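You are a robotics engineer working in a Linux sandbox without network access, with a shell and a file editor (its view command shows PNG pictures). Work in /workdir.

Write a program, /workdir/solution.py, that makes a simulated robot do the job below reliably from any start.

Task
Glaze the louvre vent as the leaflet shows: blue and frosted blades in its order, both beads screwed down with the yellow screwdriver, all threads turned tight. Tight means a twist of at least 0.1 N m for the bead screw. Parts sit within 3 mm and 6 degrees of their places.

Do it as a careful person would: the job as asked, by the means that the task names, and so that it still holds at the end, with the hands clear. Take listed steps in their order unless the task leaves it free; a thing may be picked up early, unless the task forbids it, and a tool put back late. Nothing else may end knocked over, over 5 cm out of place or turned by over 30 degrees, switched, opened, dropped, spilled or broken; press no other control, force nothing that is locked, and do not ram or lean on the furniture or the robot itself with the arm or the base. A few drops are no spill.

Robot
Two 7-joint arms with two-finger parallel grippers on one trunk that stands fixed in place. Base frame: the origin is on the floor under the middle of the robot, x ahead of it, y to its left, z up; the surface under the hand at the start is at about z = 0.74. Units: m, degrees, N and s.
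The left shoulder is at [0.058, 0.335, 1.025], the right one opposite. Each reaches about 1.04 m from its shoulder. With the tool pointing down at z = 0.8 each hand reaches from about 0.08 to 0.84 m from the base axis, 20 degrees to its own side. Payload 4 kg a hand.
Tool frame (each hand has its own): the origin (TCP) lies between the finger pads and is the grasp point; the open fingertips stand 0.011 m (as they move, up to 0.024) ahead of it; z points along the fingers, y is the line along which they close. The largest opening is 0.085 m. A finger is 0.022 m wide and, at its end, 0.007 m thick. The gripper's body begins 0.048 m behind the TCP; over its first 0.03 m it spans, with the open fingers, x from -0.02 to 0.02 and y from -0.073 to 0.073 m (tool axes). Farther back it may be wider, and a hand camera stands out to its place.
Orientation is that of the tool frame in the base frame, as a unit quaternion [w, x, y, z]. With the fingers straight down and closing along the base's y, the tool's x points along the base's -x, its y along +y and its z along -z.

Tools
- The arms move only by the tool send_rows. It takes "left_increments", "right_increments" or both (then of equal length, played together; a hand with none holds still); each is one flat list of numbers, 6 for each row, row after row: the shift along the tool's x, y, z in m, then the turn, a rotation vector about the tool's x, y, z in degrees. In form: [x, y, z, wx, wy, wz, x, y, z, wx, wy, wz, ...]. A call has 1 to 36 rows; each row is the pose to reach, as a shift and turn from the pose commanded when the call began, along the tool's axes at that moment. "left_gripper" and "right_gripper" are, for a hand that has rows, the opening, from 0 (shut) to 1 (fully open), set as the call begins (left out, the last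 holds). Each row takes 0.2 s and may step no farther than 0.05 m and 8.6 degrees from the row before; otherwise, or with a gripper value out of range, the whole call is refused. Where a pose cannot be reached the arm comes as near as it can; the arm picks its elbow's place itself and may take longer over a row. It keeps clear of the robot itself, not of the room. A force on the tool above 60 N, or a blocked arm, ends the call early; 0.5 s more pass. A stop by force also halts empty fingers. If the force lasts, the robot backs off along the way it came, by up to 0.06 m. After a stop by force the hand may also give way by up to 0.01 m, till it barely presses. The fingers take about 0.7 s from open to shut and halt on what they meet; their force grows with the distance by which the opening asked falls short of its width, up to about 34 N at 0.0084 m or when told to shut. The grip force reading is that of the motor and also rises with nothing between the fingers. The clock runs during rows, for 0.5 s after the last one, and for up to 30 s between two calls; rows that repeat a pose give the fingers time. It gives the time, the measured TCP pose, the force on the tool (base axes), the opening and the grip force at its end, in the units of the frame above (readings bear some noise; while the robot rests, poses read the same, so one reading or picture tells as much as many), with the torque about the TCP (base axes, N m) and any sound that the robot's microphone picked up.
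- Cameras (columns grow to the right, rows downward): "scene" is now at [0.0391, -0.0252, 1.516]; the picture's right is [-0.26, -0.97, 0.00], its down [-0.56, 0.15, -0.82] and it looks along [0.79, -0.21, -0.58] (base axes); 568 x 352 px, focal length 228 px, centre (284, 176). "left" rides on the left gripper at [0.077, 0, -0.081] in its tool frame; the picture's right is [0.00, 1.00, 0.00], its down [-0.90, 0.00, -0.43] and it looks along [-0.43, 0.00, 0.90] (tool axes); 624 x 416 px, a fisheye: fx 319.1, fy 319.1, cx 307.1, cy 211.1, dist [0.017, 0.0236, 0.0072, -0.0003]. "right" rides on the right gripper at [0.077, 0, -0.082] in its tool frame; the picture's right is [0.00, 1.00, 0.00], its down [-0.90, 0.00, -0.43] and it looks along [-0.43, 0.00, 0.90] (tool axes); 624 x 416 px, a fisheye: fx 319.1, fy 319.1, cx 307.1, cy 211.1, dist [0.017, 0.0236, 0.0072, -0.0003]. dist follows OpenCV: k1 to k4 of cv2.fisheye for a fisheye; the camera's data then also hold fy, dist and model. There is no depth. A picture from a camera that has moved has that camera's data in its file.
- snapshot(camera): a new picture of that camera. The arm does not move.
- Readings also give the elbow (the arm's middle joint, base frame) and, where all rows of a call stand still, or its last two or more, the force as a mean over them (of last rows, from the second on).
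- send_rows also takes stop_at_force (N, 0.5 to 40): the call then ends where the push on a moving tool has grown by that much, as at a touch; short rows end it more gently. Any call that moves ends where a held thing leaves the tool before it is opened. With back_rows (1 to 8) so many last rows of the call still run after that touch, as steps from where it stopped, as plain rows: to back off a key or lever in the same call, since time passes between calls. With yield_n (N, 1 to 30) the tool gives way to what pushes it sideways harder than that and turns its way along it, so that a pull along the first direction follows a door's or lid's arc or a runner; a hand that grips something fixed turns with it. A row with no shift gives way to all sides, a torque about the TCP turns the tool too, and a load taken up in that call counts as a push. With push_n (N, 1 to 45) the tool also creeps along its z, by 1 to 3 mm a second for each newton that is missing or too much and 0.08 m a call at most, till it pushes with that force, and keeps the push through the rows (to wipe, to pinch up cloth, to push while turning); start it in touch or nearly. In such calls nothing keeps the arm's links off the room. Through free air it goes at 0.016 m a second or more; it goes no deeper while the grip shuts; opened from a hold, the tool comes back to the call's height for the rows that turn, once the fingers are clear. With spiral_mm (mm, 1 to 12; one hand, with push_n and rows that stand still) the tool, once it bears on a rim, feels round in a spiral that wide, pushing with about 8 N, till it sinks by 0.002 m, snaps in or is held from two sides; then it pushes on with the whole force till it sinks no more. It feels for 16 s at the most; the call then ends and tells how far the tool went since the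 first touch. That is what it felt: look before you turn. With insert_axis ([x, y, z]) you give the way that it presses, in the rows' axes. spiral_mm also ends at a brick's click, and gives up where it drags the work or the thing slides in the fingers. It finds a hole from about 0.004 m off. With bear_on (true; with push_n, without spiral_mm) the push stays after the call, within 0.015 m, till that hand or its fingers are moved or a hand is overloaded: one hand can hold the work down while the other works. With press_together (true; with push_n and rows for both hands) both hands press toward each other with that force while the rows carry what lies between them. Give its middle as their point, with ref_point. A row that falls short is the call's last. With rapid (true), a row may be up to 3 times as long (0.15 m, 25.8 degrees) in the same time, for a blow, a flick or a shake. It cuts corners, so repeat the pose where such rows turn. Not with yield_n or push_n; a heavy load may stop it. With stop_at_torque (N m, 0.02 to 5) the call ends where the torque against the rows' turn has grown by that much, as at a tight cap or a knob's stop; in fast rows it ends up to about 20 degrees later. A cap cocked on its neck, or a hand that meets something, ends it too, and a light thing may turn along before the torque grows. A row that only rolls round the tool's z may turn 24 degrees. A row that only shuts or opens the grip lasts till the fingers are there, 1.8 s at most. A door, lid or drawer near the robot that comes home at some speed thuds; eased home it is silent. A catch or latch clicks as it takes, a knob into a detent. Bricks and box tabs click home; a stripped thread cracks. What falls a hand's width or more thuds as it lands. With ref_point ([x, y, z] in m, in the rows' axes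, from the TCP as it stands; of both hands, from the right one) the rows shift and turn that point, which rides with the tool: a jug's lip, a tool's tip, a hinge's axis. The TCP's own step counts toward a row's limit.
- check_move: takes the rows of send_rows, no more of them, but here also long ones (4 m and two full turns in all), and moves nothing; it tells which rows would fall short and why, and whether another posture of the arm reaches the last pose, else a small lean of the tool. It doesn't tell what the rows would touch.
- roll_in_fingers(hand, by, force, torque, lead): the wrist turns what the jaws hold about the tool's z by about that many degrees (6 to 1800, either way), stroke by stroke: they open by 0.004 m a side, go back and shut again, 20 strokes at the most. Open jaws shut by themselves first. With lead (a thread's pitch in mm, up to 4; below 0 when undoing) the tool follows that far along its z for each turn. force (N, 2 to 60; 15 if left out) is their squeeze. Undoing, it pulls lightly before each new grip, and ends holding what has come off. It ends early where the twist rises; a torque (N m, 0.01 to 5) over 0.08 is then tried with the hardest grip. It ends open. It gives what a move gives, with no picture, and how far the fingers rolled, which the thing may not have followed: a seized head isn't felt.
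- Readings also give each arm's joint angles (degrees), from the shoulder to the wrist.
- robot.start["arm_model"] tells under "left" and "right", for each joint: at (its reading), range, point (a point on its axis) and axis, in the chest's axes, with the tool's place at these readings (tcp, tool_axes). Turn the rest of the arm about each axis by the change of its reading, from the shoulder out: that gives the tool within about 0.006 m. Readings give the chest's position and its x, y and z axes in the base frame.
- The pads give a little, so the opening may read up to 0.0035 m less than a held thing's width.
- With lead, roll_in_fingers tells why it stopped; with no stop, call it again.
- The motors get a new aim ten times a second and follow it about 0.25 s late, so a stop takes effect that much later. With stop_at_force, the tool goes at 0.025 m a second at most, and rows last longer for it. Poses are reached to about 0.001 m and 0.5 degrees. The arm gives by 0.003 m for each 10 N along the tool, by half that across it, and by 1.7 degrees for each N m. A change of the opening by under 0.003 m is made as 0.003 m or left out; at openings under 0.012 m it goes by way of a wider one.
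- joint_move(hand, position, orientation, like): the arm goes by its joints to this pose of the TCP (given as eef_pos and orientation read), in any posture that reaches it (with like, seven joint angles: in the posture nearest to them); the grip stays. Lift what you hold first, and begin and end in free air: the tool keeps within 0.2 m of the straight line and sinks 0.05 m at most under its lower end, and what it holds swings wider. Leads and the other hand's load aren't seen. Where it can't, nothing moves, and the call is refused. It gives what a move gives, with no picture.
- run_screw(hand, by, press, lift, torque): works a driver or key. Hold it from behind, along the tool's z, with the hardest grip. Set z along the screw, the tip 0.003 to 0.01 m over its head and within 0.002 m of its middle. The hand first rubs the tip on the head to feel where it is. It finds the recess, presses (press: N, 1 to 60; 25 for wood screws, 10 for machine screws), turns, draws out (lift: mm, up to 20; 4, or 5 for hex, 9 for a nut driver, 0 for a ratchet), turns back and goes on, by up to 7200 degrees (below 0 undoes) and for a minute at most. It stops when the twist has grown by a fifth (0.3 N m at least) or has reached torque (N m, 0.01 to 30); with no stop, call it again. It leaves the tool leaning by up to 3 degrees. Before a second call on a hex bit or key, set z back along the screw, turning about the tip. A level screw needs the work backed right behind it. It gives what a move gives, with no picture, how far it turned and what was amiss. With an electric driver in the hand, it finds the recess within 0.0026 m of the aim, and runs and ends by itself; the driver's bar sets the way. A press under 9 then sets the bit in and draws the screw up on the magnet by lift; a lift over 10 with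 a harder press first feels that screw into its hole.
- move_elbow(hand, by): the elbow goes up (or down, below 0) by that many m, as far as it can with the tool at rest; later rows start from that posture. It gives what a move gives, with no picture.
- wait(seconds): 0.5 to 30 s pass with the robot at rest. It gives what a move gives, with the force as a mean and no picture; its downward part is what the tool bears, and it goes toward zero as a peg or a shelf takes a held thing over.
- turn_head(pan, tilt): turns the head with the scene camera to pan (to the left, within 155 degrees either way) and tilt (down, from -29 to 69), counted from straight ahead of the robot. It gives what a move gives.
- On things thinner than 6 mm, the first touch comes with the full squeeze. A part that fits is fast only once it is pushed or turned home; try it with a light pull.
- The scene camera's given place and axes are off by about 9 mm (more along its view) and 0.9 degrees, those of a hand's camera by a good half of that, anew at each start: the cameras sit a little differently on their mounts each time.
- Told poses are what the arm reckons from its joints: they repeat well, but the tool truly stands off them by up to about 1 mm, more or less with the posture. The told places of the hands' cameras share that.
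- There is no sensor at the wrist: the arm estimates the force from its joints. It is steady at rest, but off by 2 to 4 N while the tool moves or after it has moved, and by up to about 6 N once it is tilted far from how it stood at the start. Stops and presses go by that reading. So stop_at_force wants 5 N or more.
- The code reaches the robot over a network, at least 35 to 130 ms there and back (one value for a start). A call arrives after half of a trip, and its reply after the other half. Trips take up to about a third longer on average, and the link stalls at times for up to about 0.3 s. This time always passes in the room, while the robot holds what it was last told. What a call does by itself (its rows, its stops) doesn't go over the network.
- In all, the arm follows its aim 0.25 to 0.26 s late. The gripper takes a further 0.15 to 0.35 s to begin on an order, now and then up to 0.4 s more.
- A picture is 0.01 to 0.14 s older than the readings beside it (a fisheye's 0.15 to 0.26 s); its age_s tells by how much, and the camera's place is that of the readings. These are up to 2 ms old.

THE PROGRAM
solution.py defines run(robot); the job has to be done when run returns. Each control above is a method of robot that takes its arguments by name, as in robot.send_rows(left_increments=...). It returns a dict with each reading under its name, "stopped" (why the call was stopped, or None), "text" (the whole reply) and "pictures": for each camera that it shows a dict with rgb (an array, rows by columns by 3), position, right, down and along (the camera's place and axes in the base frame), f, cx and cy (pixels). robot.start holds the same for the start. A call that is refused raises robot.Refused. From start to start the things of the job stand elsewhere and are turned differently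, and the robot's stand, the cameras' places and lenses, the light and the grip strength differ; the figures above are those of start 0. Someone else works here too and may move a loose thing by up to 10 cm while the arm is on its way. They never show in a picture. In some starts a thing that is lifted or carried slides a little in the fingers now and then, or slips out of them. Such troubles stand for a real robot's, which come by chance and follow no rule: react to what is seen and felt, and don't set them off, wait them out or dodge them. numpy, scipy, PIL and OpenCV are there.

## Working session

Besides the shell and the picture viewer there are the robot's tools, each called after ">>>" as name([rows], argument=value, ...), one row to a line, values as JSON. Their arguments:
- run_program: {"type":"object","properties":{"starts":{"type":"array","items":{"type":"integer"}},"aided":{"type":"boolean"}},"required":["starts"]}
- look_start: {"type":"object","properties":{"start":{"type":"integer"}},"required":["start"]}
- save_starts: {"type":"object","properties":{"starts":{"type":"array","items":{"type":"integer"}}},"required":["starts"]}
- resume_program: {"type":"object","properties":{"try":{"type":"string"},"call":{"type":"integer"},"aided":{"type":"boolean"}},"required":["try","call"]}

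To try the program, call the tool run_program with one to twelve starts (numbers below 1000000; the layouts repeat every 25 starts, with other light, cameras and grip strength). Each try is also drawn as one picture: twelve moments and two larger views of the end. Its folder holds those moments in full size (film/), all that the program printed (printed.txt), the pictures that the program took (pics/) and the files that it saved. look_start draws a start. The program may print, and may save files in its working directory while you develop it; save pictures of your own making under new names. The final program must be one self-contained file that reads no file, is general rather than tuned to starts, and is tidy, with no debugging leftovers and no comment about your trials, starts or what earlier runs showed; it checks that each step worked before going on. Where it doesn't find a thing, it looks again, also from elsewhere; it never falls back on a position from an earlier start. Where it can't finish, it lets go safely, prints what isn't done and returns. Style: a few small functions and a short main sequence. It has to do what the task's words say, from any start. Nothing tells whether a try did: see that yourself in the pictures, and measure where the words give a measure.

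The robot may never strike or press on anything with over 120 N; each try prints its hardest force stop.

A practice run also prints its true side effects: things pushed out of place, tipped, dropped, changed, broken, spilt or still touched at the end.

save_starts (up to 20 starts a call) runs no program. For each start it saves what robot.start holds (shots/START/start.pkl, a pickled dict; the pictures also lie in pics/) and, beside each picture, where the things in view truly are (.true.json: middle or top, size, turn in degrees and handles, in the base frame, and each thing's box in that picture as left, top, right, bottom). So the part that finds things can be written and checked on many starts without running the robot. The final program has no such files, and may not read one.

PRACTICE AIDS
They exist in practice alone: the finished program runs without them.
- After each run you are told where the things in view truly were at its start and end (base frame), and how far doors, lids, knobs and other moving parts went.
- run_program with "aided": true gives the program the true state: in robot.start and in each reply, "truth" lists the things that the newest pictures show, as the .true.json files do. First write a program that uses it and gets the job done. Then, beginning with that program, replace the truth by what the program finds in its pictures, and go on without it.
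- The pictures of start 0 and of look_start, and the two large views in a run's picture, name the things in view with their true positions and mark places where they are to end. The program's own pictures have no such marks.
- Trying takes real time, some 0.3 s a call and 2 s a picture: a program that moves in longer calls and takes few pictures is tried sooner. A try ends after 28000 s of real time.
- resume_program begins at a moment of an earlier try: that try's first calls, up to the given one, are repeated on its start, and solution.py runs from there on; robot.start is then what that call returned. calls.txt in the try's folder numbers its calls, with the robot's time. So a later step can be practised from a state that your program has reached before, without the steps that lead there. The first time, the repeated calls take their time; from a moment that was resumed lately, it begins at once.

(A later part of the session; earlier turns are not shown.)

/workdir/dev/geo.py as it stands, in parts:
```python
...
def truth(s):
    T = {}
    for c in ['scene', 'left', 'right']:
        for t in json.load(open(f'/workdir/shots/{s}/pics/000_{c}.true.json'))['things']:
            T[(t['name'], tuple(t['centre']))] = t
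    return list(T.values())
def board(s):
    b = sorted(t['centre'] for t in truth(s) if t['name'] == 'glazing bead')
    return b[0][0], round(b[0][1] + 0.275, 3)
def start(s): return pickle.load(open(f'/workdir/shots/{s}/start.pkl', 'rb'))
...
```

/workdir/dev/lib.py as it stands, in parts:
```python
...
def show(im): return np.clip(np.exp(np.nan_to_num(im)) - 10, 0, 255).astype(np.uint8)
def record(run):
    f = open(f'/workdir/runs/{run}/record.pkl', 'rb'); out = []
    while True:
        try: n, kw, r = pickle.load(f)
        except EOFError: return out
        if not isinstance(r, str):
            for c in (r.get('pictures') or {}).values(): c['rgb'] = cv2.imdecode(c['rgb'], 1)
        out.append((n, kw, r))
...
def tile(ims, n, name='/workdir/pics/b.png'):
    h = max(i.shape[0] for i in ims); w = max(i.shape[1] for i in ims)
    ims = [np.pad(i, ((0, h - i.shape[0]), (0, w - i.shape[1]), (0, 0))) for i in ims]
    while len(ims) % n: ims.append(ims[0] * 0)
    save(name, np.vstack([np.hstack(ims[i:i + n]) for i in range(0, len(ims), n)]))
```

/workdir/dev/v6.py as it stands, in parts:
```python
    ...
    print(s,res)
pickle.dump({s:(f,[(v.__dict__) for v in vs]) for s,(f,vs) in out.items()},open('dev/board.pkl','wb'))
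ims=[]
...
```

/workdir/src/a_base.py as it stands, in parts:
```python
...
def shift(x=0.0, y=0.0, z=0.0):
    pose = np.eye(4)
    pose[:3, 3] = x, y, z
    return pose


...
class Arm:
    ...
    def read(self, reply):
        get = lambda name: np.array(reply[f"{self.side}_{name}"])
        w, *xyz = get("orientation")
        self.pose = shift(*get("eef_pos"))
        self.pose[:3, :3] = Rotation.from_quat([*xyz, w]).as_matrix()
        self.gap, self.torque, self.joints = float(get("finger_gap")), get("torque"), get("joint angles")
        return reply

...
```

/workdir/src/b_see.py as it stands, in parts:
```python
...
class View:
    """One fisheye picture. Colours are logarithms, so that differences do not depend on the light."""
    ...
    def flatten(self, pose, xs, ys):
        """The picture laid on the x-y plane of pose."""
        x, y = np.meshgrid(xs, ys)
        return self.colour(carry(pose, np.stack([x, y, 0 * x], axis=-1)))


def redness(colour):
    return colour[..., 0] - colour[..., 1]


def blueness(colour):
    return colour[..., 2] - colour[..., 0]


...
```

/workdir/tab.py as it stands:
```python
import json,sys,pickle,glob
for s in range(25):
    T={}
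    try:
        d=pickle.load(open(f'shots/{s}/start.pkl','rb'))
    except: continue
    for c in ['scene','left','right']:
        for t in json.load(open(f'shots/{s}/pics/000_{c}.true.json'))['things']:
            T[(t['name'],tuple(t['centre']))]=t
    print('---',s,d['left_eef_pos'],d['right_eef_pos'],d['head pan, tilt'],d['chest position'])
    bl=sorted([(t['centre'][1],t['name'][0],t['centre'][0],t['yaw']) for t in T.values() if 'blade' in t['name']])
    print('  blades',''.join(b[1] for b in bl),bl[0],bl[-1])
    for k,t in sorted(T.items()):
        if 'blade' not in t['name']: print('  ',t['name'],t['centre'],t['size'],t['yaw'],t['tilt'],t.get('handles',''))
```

View /workdir/pics/b.png

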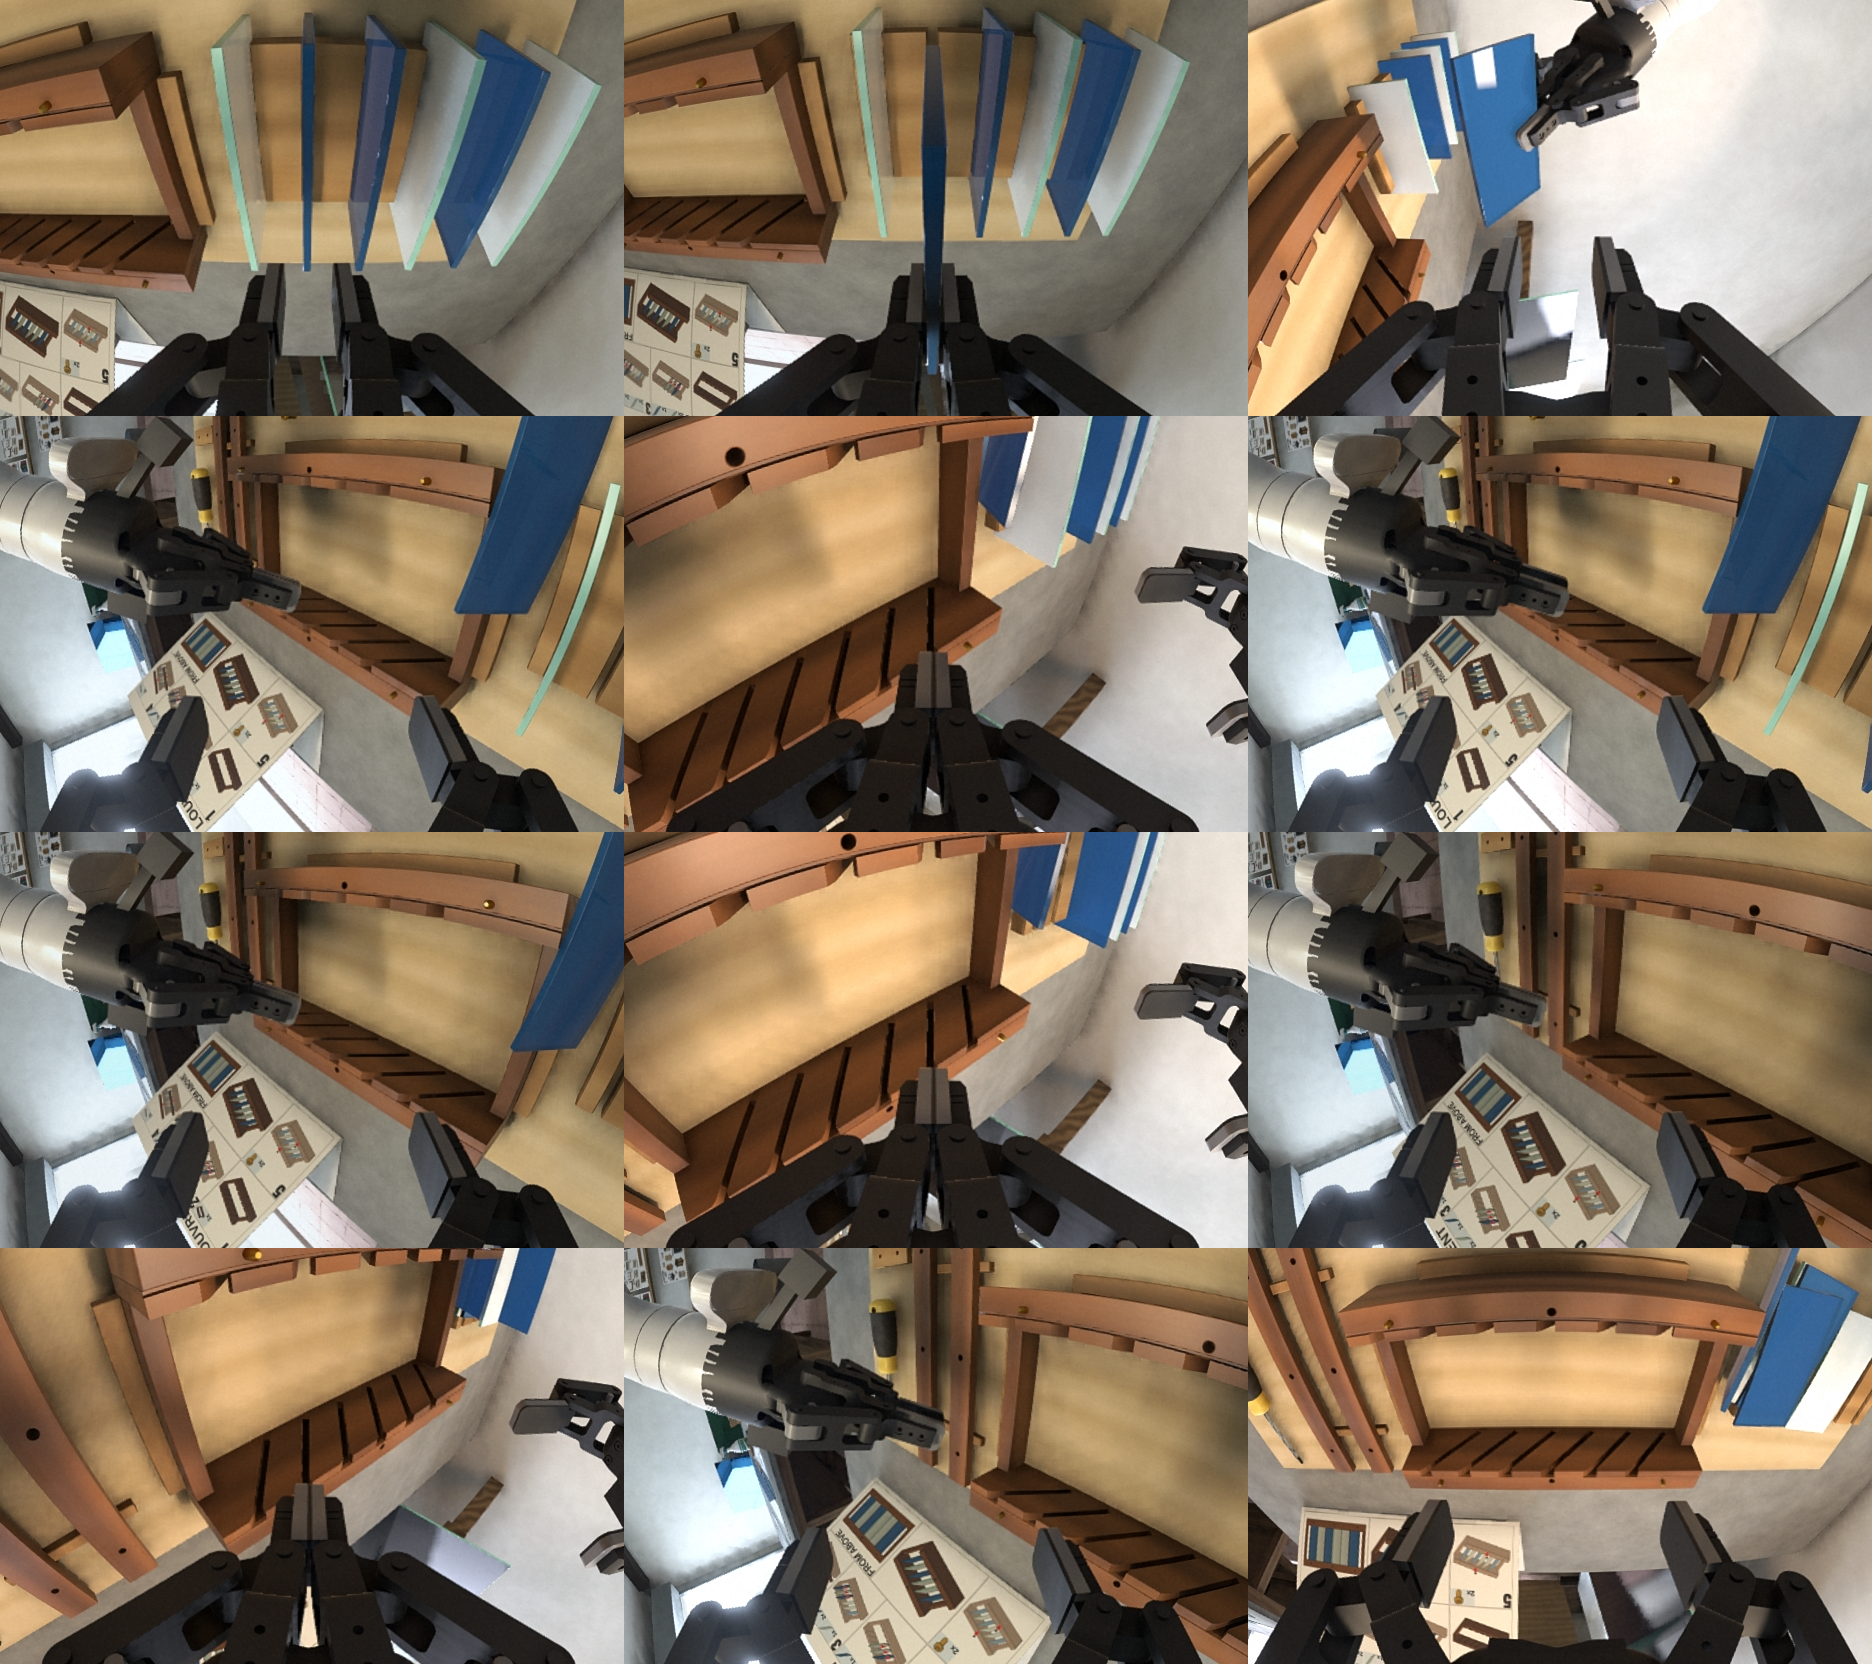

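```bash
cd /workdir && cat > dev/w1.py <<'EOF'
exec(open('/workdir/dev/lib.py').read())
d=pickle.load(open('runs/008_start0/pics.pkl','rb'))
tile([d[k]['rgb'] for k in ('before0','watch0','own0','done0','before1','watch1','own1','watch2','over3')],3)
EOF
python dev/w1.py; cat runs/008_start0/calls.txt | head -30 | cut -c1-150; python -c "
import pickle; s=pickle.load(open('shots/0/start.pkl','rb')); print(s['arm_model']['left']['range'], s['arm_model']['right']['range'])"; python tab.py | head -30
```

```text
1 8.0 s joint_move
2 18.0 s joint_move
3 19.4 s joint_move
4 21.1 s send_rows
5 21.2 s snapshot
6 22.5 s send_rows
7 23.9 s send_rows
8 25.9 s send_rows
9 26.0 s snapshot
10 32.7 s joint_move
11 35.9 s send_rows
12 35.9 s snapshot
13 37.2 s send_rows
14 38.6 s send_rows
15 39.8 s send_rows
16 40.8 s send_rows
17 42.9 s send_rows
18 44.5 s send_rows
19 44.6 s snapshot
20 44.7 s snapshot
21 48.9 s send_rows
22 50.1 s send_rows
23 51.4 s send_rows
24 51.5 s snapshot
25 52.5 s send_rows
26 58.2 s joint_move
27 59.4 s send_rows
28 59.5 s snapshot
29 60.9 s send_rows
30 62.0 s send_rows
[[-175.0, 175.0], [-126.0, 126.0], [-175.0, 175.0], [2.0, 145.0], [-175.0, 175.0], [-117.0, 117.0], [-175.0, 175.0]] [[-175.0, 175.0], [-126.0, 126.0], [-175.0, 175.0], [2.0, 145.0], [-175.0, 175.0], [-117.0, 117.0], [-175.0, 175.0]]
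--- 0 [0.5009, 0.2097, 1.0336] [0.5045, -0.2006, 1.0382] [-14.8, 35.2] [-0.0002, -0.0, 1.0246]
  blades fbbfbf (0.16, 'f', 0.695, -90.0) (0.34, 'f', 0.695, -90.0)
   bead screw [0.524, -0.329, 0.749] [0.011, 0.011, 0.018] -6.0 0 
   bead screw [0.579, -0.15, 0.764] [0.011, 0.011, 0.018] -162.0 0 
   cross screwdriver [0.74, -0.41, 0.77] [0.204, 0.034, 0.031] 0.0 0 [[0.683, -0.41, 0.77]]
   glazing bead [0.695, -0.325, 0.768] [0.3, 0.028, 0.01] 0.0 0 
   glazing bead [0.695, -0.265, 0.768] [0.3, 0.028, 0.01] 0.0 0 
   louvre frame [0.72, -0.05, 0.79] [0.3, 0.192, 0.071] -90.0 0 
   louvre job board [0.695, -0.05, 0.755] [0.84, 0.33, 0.031] -90.0 0 
--- 1 [0.5018, 0.3758, 1.0704] [0.5198, -0.1593, 1.0395] [7.2, 49.2] [-0.0, -0.0002, 1.0247]
  blades fbbfbf (0.26, 'f', 0.695, -90.0) (0.44, 'f', 0.695, -90.0)
   bead screw [0.517, -0.292, 0.744] [0.011, 0.011, 0.018] -54.0 78 
   bead screw [0.564, -0.078, 0.764] [0.011, 0.011, 0.018] 138.0 0 
   cross screwdriver [0.74, -0.31, 0.77] [0.204, 0.034, 0.031] 0.0 0 [[0.683, -0.31, 0.77]]
   glazing bead [0.695, -0.225, 0.768] [0.3, 0.028, 0.01] 0.0 0 
   glazing bead [0.695, -0.165, 0.768] [0.3, 0.028, 0.01] 0.0 0 
   louvre frame [0.72, 0.05, 0.79] [0.3, 0.192, 0.071] -90.0 0 
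   louvre job board [0.695, 0.05, 0.755] [0.84, 0.33, 0.031] -90.0 0 
--- 2 [0.4222, 0.1834, 1.1141] [0.4408, -0.1311, 1.0953] [1.8, 48.5] [0.0002, -0.0002, 1.0248]
  blades fbbfbf (0.21, 'f', 0.695, -90.0) (0.39, 'f', 0.695, -90.0)
   bead screw [0.612, -0.398, 0.764] [0.011, 0.011, 0.018] -1.0 0 
   bead screw [0.682, -0.417, 0.764] [0.011, 0.011, 0.018] -44.0 0 
   glazing bead [0.695, -0.275, 0.768] [0.3, 0.028, 0.01] 0.0 0 
   glazing bead [0.695, -0.215, 0.768] [0.3, 0.028, 0.01] 0.0 0 
   louvre frame [0.72, 0.0, 0.79] [0.3, 0.192, 0.071] -90.0 0 
--- 3 [0.5036, 0.2033, 1.0415] [0.5188, -0.1619, 1.0246] [-8.5, 46.8] [-0.0001, 0.0, 1.025]
  blades fbbfbf (0.11, 'f', 0.745, -90.0) (0.29, 'f', 0.745, -90.0)
   bead screw [0.609, -0.245, 0.764] [0.011, 0.011, 0.018] 4.0 0 
   bead screw [0.662, -0.484, 0.764] [0.011, 0.011, 0.018] 60.0 0 
   glazing bead [0.745, -0.375, 0.768] [0.3, 0.028, 0.01] 0.0 0 
```

View /workdir/pics/b.png

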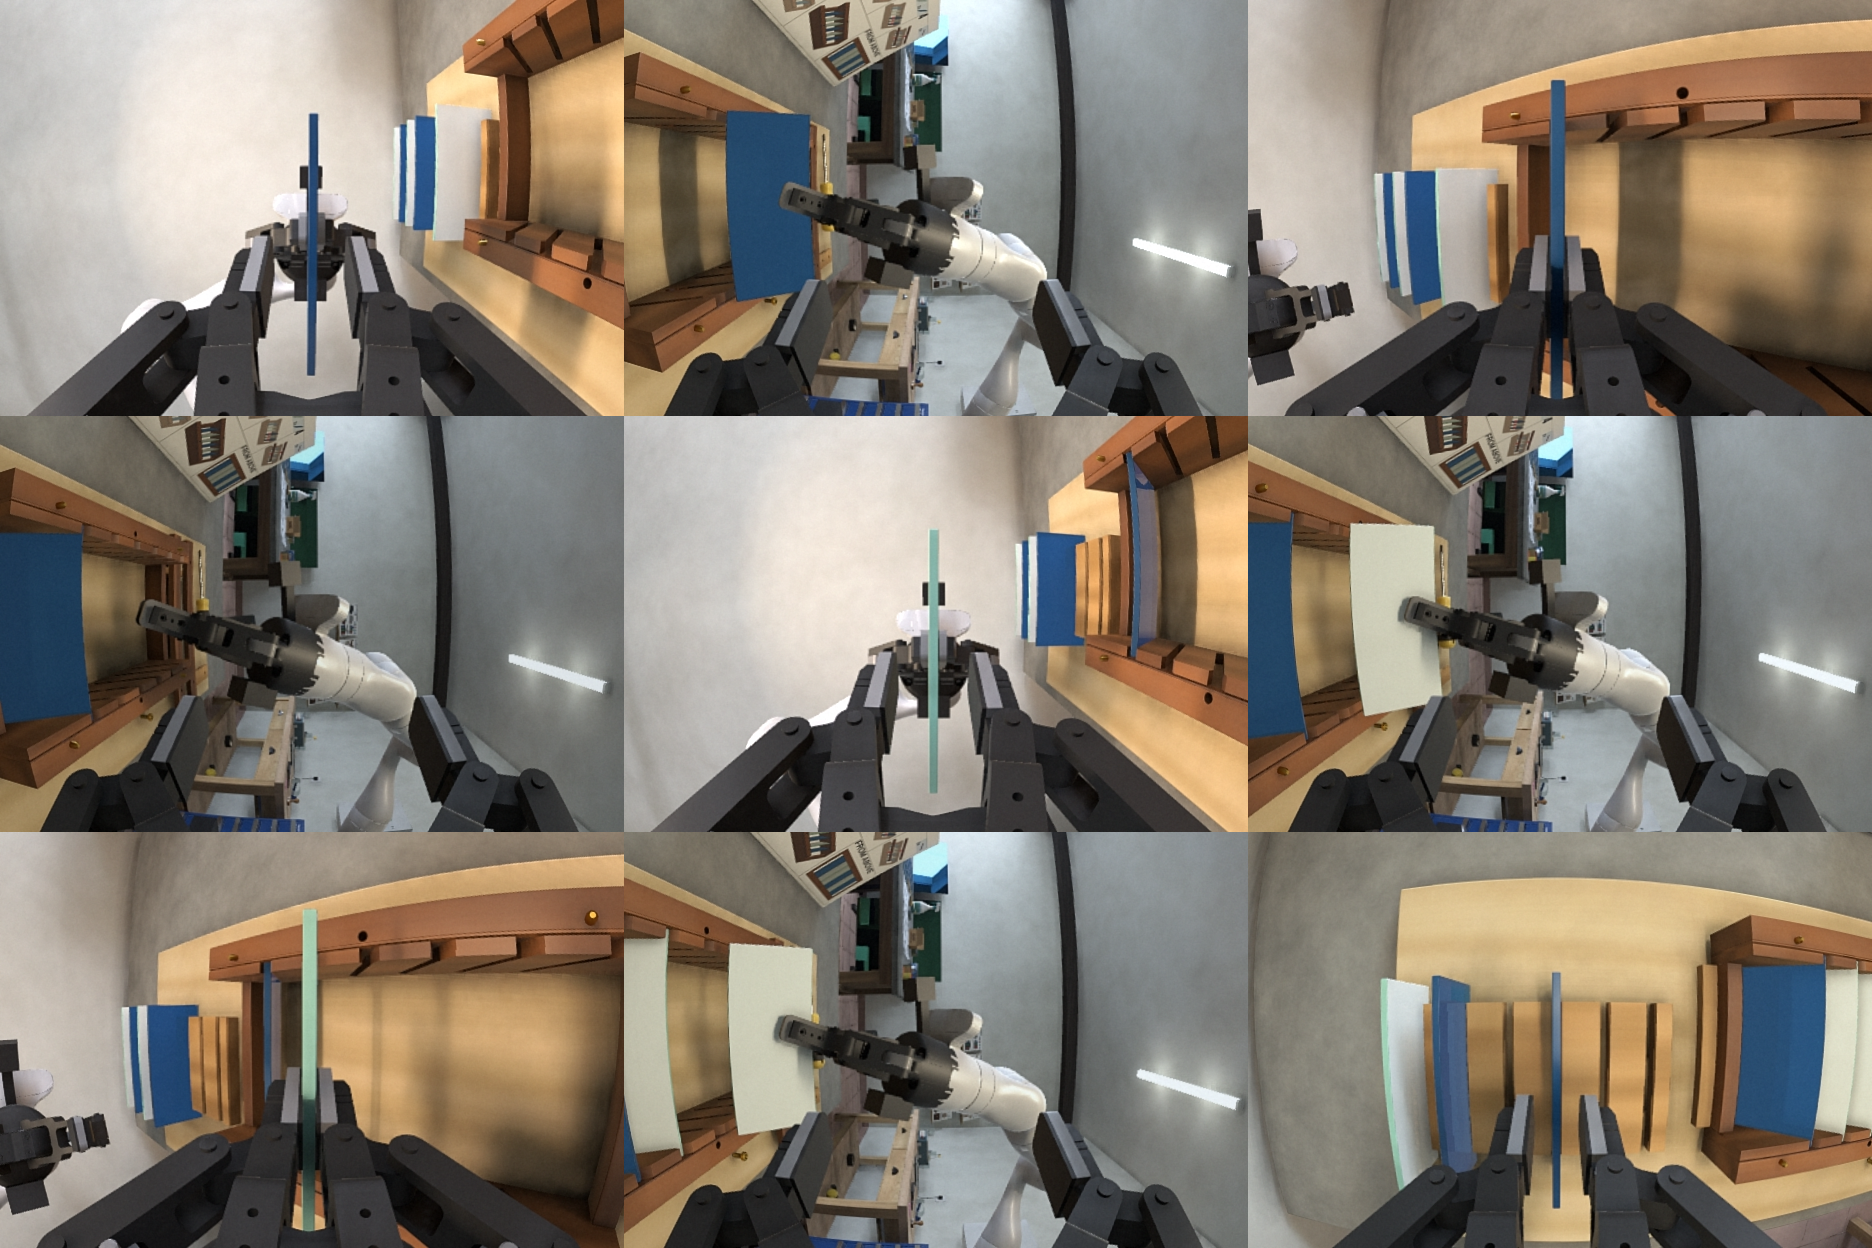

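```bash
cd /workdir && cat > dev/w1.py <<'EOF'
exec(open('/workdir/dev/lib.py').read())
d=pickle.load(open('runs/009_start0/pics.pkl','rb'))
tile([d[k]['rgb'] for k in ('bead1', 'hover1', 'laid1', 'hover-1', 'screw1', 'shover1', 'swatch1', 'sinl1', 'screw-1', 'swatch-1', 'driver', 'dwatch')],3)
EOF
python dev/w1.py; cat runs/009_start0/printed.txt | cut -c1-170 | head -50
```

```text
home l t7 p 595.1,229.6,1004.8 e 0.1,-0.4,-0.2 g85.3 F 0.0,0.6,1.3 T -0.04,0.10,-0.08 q 55,26,59,99,-30,44,14 el 0.18,0.18,1.40
home r t17 p 620.0,-270.4,1005.2 e 0.0,-0.4,0.2 g85.3 F -2.4,1.5,-0.1 T -0.28,-0.36,0.00 q -28,30,-55,93,44,50,-41 el 0.24,-0.43,1.39
gripped r t21 p 632.4,-264.9,790.5 e -0.1,0.1,-0.1 g28.1 F -1.9,1.0,1.4 T -0.18,-0.07,0.06 q -9,46,-26,106,75,22,-76 el 0.35,-0.38,1.32
hover r t27 p 792.4,-113.0,864.7 e -0.2,-0.5,1.0 g28.1 F -1.5,-0.2,0.5 T -0.15,-0.09,0.09 q -14,75,-75,55,59,57,60 el 0.45,-0.44,1.14
down r t29 p 792.2,-112.2,849.6 e -0.4,0.3,1.9 g28.1 F -3.2,0.1,3.6 T 0.06,-0.42,0.02 q -14,76,-74,56,60,55,60 el 0.45,-0.44,1.13
  above by [-0.4591  0.3746  0.0206]
gripped r t38 p 632.1,-324.8,790.7 e -0.4,0.2,0.1 g28.1 F -0.8,1.2,0.5 T -0.15,-0.10,-0.12 q -20,47,-32,106,78,22,-69 el 0.34,-0.44,1.32
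hover r t44 p 638.4,-112.8,860.4 e 0.4,-0.3,-0.2 g28.1 F 1.5,-1.8,0.3 T 0.18,0.24,0.28 q -20,72,-78,71,51,67,46 el 0.43,-0.48,1.16
down r t46 p 637.5,-112.3,846.6 e -0.5,0.2,2.0 g28.1 F -2.6,-1.1,2.8 T -0.14,-0.14,0.21 q -20,73,-78,72,53,66,46 el 0.43,-0.48,1.15
  above by [-0.6761  0.1554 -0.1003]
over r t55 p 572.8,-150.4,815.4 e 1.1,-0.4,0.6 g24.8 F -3.0,2.3,1.6 T -0.32,-0.22,-0.15 q 65,50,52,124,39,-22,-79 el 0.21,-0.04,1.29
gripped r t57 p 571.7,-150.0,789.4 e 0.0,0.0,-0.4 g10.4 F -3.2,1.3,1.8 T -0.19,-0.38,-0.01 q 65,55,52,125,36,-26,-80 el 0.21,-0.02,1.26
hover r t62 p 794.3,-51.2,867.7 e -0.8,1.3,0.9 g10.4 F -3.9,0.7,0.7 T -0.23,-0.38,-0.11 q 10,54,-21,73,50,20,-39 el 0.39,-0.28,1.27
watch l t65 p 767.3,40.9,899.8 e 0.3,0.9,0.8 g85.3 F -0.5,-1.1,0.9 T 0.20,0.30,0.20 q 7,64,11,77,-109,69,54 el 0.43,0.29,1.21
down r t67 p 795.6,-53.5,855.2 e 0.5,-1.0,-0.6 g10.4 F -3.6,-0.9,0.7 T 0.02,-0.37,0.13 q 10,55,-21,73,50,19,-39 el 0.40,-0.28,1.27
  depth [ 0.4021 -0.8196 -8.641 ]
over r t77 p 516.0,-330.0,799.3 e -0.7,-1.0,-0.5 g25.6 F -2.5,2.0,-0.1 T -0.22,-0.38,0.07 q 29,45,41,143,30,-48,-38 el 0.33,-0.19,1.32
gripped r t79 p 516.5,-328.1,775.5 e -0.2,0.9,0.7 g10.8 F -3.4,3.3,0.2 T -0.34,-0.36,-0.19 q 28,50,39,143,27,-53,-38 el 0.35,-0.18,1.29
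hover r t85 p 631.1,-52.4,867.0 e -0.0,0.1,0.2 g10.8 F -2.9,0.0,2.0 T -0.10,-0.12,0.06 q 39,38,16,107,40,-5,-51 el 0.26,-0.17,1.36
watch l t86 p 601.5,39.7,898.8 e -1.5,-0.3,-0.2 g85.3 F -0.4,0.8,0.5 T 0.04,0.27,0.15 q 9,54,9,113,-116,77,81 el 0.40,0.28,1.27
   STOP right stopped in row 6 (right hand): the force on the tool changed by as much as was asked; the commanded pose now lies on the row's line, as far along as t
down r t89 p 631.4,-52.9,856.9 e 0.0,0.0,0.0 g10.8 F -1.8,-1.1,1.7 T 0.09,-0.15,0.05 q 40,39,18,108,39,-8,-51 el 0.27,-0.16,1.35
  depth [ 0.267  -0.2091 -6.9275]
yaw r t100 p 620.3,-410.3,950.3 e 0.8,0.0,0.9 g55.5 F -0.8,0.5,-0.9 T -0.06,0.01,0.00 q -28,45,-41,67,29,77,80 el 0.32,-0.47,1.33
yaw r t103 p 619.0,-410.4,948.2 e -0.5,-0.1,-1.2 g55.5 F 0.0,1.2,-0.5 T -0.13,-0.05,0.04 q -34,52,-60,67,43,84,160 el 0.33,-0.52,1.29
gripped r t108 p 684.8,-409.5,780.9 e -0.2,0.5,-0.1 g33.5 F -0.6,-0.7,0.3 T -0.02,0.07,0.26 q -28,69,-53,61,52,72,160 el 0.40,-0.52,1.18
yaw r t114 p 620.4,-330.4,1020.5 e 0.4,-0.4,0.5 g33.5 F -1.2,0.2,-0.7 T 0.02,-0.02,-0.01 q -19,42,-43,59,27,87,74 el 0.32,-0.43,1.34
yaw r t117 p 620.3,-329.5,1019.4 e 0.3,0.5,-0.6 g33.5 F -1.8,0.6,-0.4 T -0.17,-0.33,0.07 q -10,38,-22,60,14,84,-9 el 0.31,-0.38,1.36
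up r t118 p 619.9,-330.0,1019.2 e 0.0,0.0,0.0 g33.5 F -1.8,-0.3,-0.4 T 0.07,-0.27,0.12 q -6,37,-11,60,7,83,-5 el 0.31,-0.36,1.36
level r t122 p 699.9,-329.8,1029.5 e -0.1,0.2,-0.5 g33.5 F -4.6,3.8,-0.2 T -0.01,-0.12,-0.49 q 11,42,16,130,1,-80,-10 el 0.34,-0.28,1.34
tip [-0.157  0.     0.011]
hover r t128 p 792.2,-52.7,1000.3 e 0.5,1.2,0.3 g33.5 F -3.3,1.6,2.8 T -0.22,0.24,-0.20 q 25,52,8,101,0,-64,-6 el 0.36,-0.19,1.28
watch l t129 p 767.3,19.6,879.2 e 0.3,-0.4,0.2 g85.3 F -0.8,-0.5,-0.4 T 0.07,0.10,0.18 q 9,66,10,76,-111,67,56 el 0.44,0.28,1.20
```

View /workdir/pics/b.png

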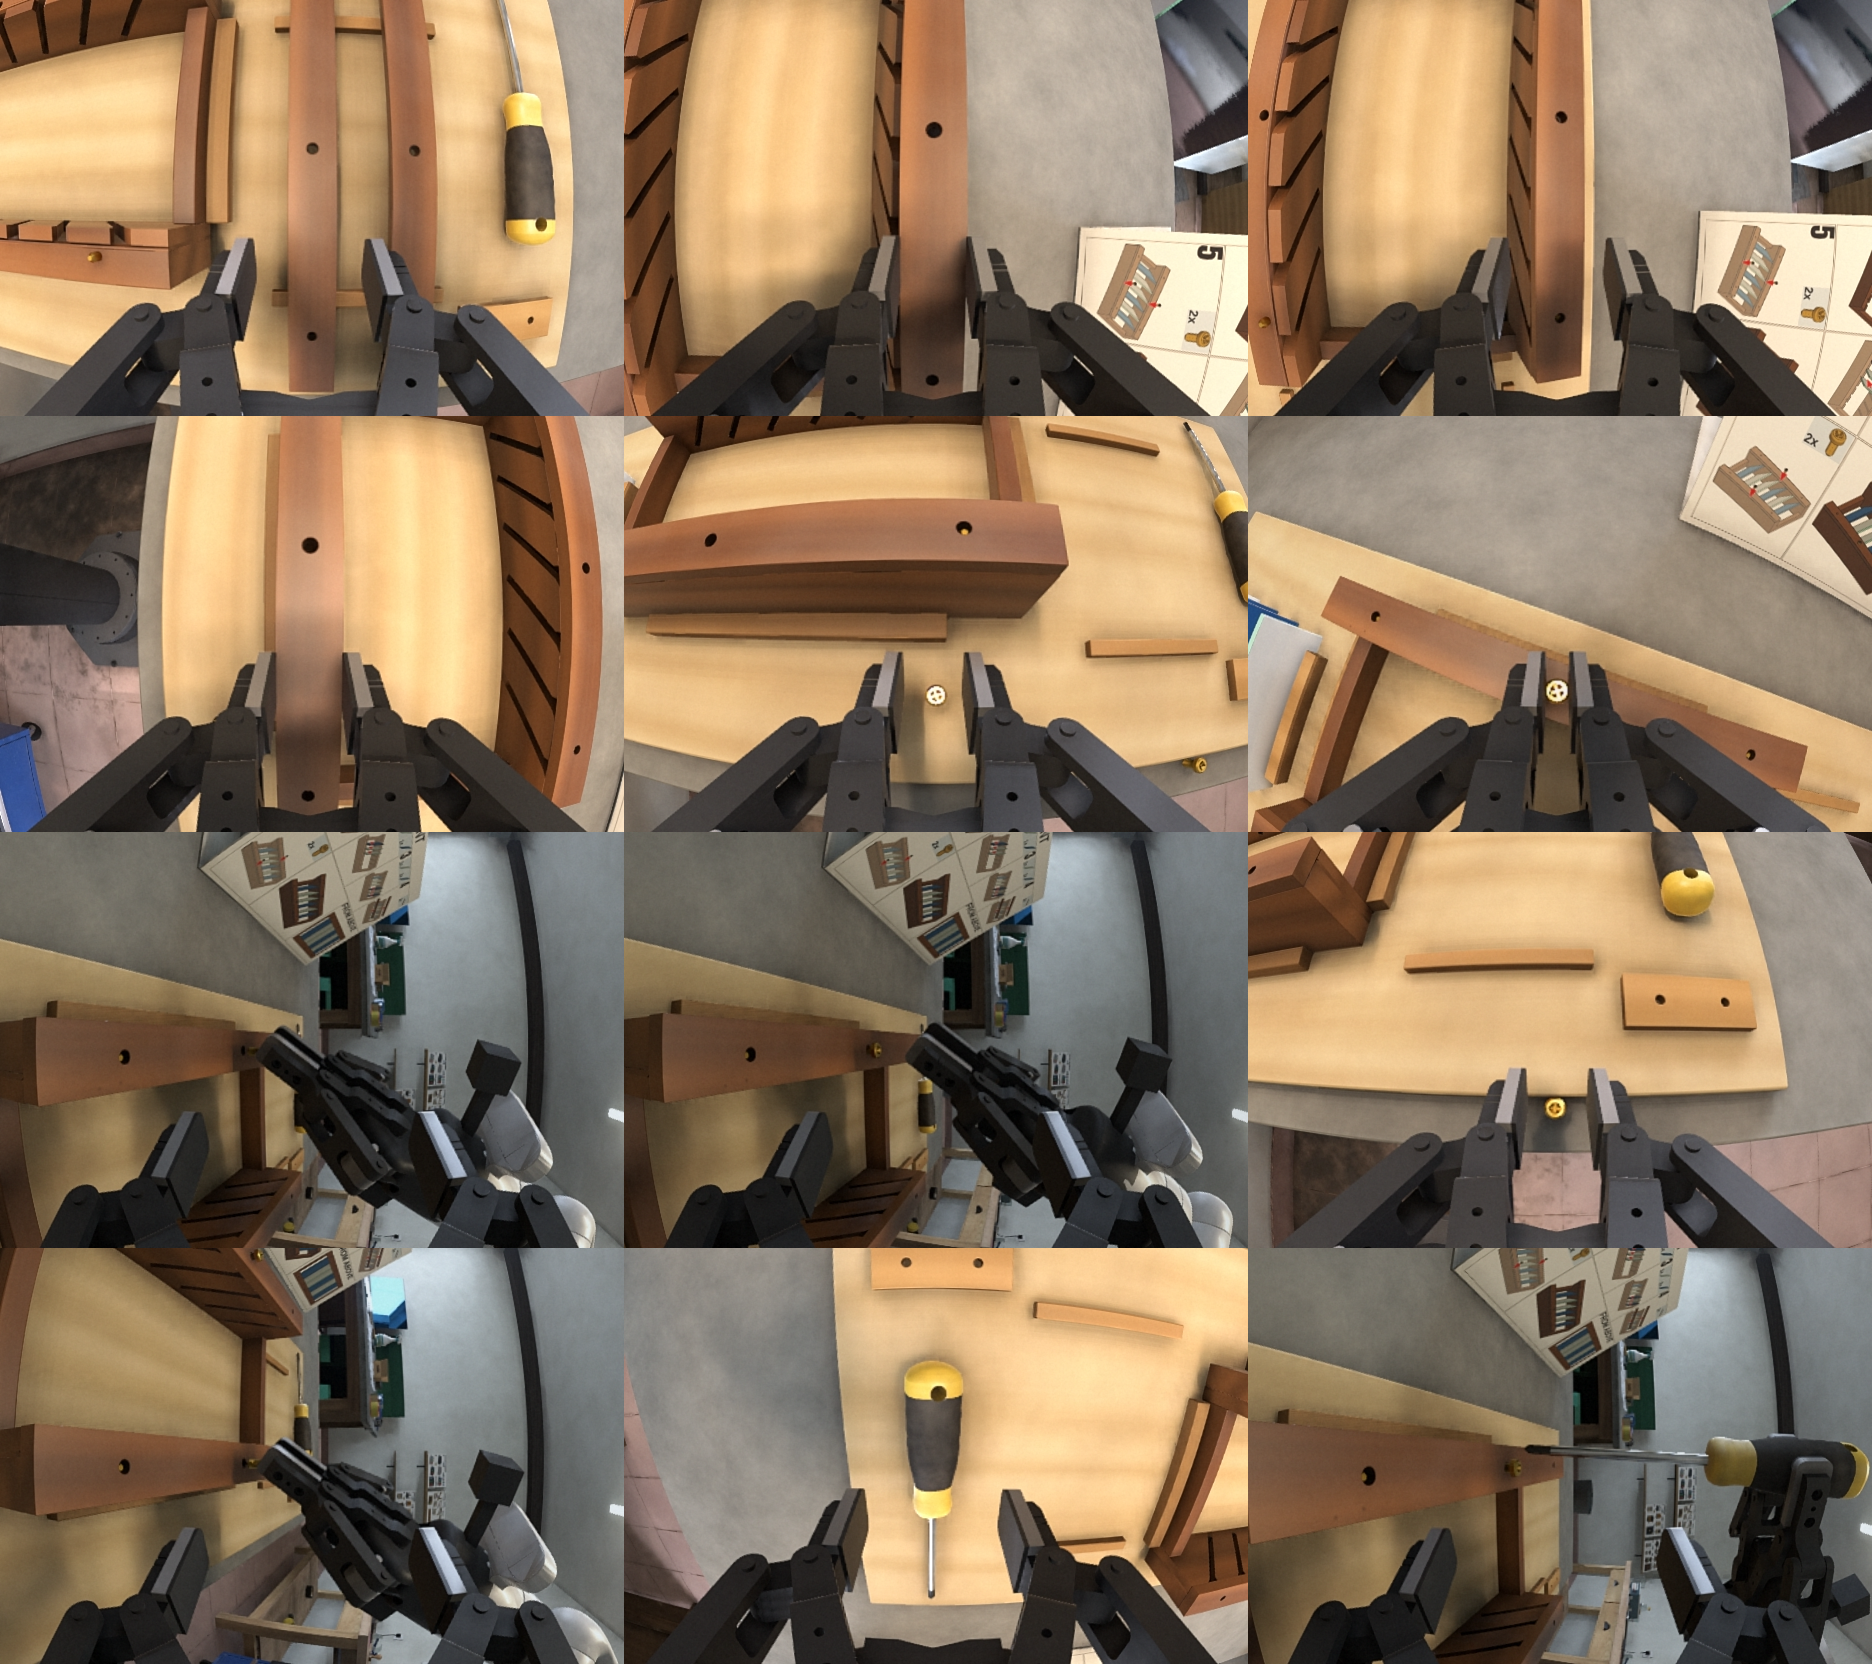

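```bash
cd /workdir && cat > dev/w2.py <<'EOF'
exec(open('/workdir/dev/lib.py').read())
ims=[]
for s in (1,4,6,22):
    rec=record(f'017_start{s}'); p=rec[-1][2]['pictures']['left']; v=View(p,np.eye(4)); bx,by=board(s)
    im=v.flatten(shift(bx,by,0.825),np.arange(-0.1,0.1,0.0005),np.arange(0.17,0.43,0.0005)); ims.append(show(im))
    prof=np.nanmedian(im[:,100:300],axis=1)
    print(s,'green',np.round([(-redness(prof))[int((40+36*k)*2)-14:int((40+36*k)*2)+14].max() for k in range(6)],2),'blue',np.round([(blueness(prof))[int((40+36*k)*2)-14:int((40+36*k)*2)+14].max() for k in range(6)],2), 'wood',np.round([redness(prof[10]),blueness(prof[10])],2))
tile(ims,4)
for s in range(25):
    bx,by=board(s); print(s,(bx,by),[(round((t['centre'][0]-bx-0.025)*1000),round((t['centre'][1]-by)*1000),round((t['centre'][2]-0.819)*1000),int(t['yaw']) if t['tilt'] else '',t['tilt'] or '') for t in truth(s) if t['name']=='bead screw'])
EOF
python dev/w2.py
```

```text
1 green [ 0.16 -0.03  0.03  0.19  0.4   0.21] blue [ 0.03 -0.01  0.1   0.05  0.69  0.08] wood [ 0.45 -0.91]
4 green [ 0.16 -0.02 -0.    0.19  0.4   0.21] blue [ 0.01 -0.    0.04  0.05  0.68  0.08] wood [ 0.48 -1.15]
6 green [ 0.18 -0.01  0.03  0.2   0.42  0.23] blue [0.05 0.02 0.09 0.08 0.72 0.11] wood [ 0.46 -1.08]
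22 green [ 0.15 -0.03 -0.03  0.17  0.38  0.19] blue [-0.01 -0.02 -0.02  0.    0.64  0.03] wood [ 0.31 -0.72]
0 (0.695, -0.05) [(-141, -100, -55, '', ''), (-196, -279, -70, '', '')]
1 (0.695, 0.05) [(-203, -342, -75, -54, 78), (-156, -128, -55, '', '')]
2 (0.695, 0.0) [(-38, -417, -55, '', ''), (-108, -398, -55, '', '')]
3 (0.745, -0.1) [(-161, -145, -55, '', ''), (-108, -384, -55, '', '')]
4 (0.695, -0.15) [(-60, -399, -55, '', ''), (-110, -358, -55, '', '')]
5 (0.695, -0.05) [(-52, -429, -70, '', ''), (-102, -345, -55, '', '')]
6 (0.745, -0.1) [(-197, -110, -70, '', ''), (-199, -179, -75, 62, 77)]
7 (0.695, -0.05) [(-79, -318, -55, '', '')]
8 (0.695, 0.05) [(-160, -124, -55, '', ''), (-136, -163, -55, '', '')]
9 (0.745, -0.05) [(-200, -185, -70, '', ''), (-171, -357, -55, '', '')]
10 (0.745, -0.05) [(-165, -175, -55, '', ''), (-81, -323, -55, '', '')]
11 (0.745, 0.05) [(-136, -66, -55, '', ''), (-181, -309, -55, '', '')]
12 (0.695, -0.1) [(-100, -314, -55, '', ''), (-164, -160, -55, '', '')]
13 (0.695, 0.0) [(-41, -410, -55, '', ''), (-201, -387, -75, 127, 78)]
14 (0.745, -0.05) [(-72, -315, -55, '', ''), (-162, -112, -55, '', '')]
15 (0.745, -0.1) [(-199, -199, -70, '', ''), (-108, -355, -55, '', '')]
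16 (0.695, 0.0) [(-199, -394, -70, '', ''), (-167, -428, -70, '', '')]
17 (0.695, 0.05) [(-169, -100, -55, '', ''), (-181, -341, -55, '', '')]
18 (0.745, 0.0) [(-185, -380, -55, '', ''), (-102, -413, -55, '', '')]
19 (0.695, -0.05) [(-136, -172, -55, '', ''), (-200, -232, -70, '', '')]
20 (0.695, -0.1) [(-175, -95, -55, '', ''), (-143, -110, -55, '', '')]
21 (0.745, -0.05) [(-169, -143, -55, '', ''), (-203, -251, -75, -91, 77)]
22 (0.695, 0.05) [(-186, -31, -55, '', ''), (-191, -432, -75, 168, 78)]
23 (0.695, 0.0) [(-158, -80, -55, '', ''), (-174, -348, -55, '', '')]
24 (0.745, -0.05) [(-81, -398, -55, '', '')]
```

View /workdir/pics/b.png

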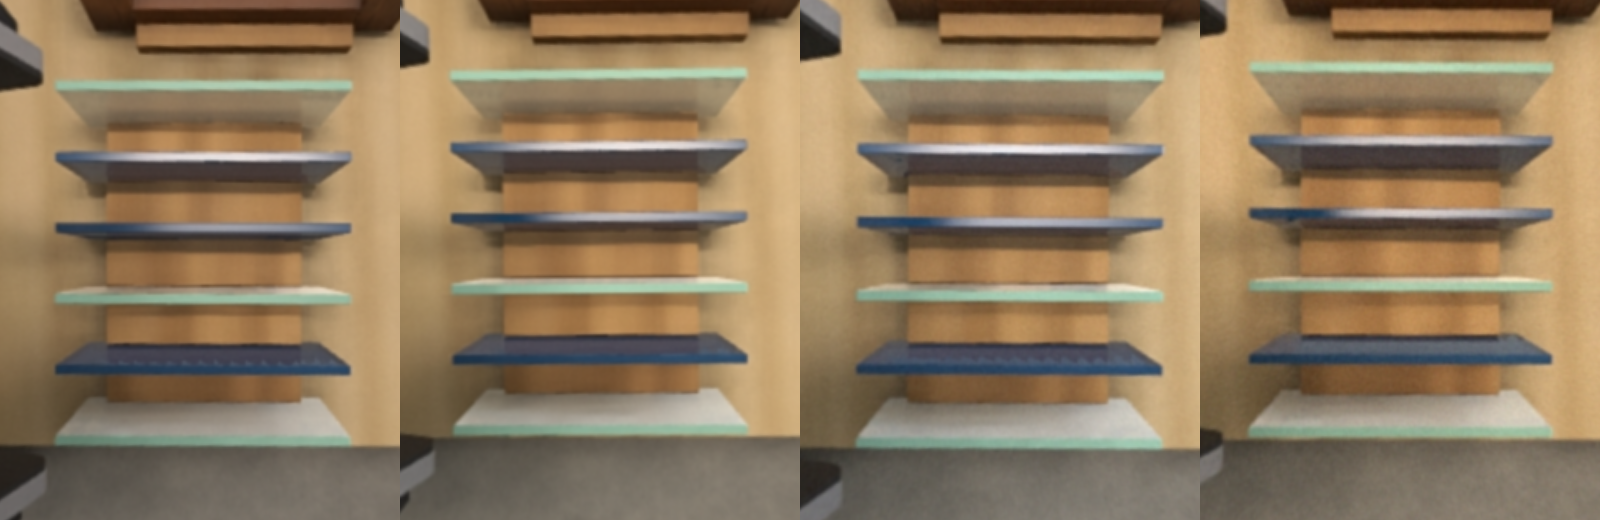

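```bash
cd /workdir && cat > dev/w3.py <<'EOF'
exec(open('/workdir/dev/lib.py').read())
D=pickle.load(open('dev/board.pkl','rb')); ims=[]
for s,(f,vs) in D.items():
    bx,by=board(s)
    for t in truth(s):
        if t['name']!='bead screw': continue
        for d in vs:
            v=View.__new__(View); v.__dict__=d; r=np.arange(-0.03,0.03,0.0003)
            im=show(v.flatten(shift(*t['centre']),r,-r)+0.2).copy(); cv2.putText(im,f"{s} {int(t['yaw'])} {t['tilt']}",(3,12),0,0.45,(255,0,0)); ims.append(im)
tile(ims,8)
EOF
python dev/w3.py
```

```text
(no output)
```

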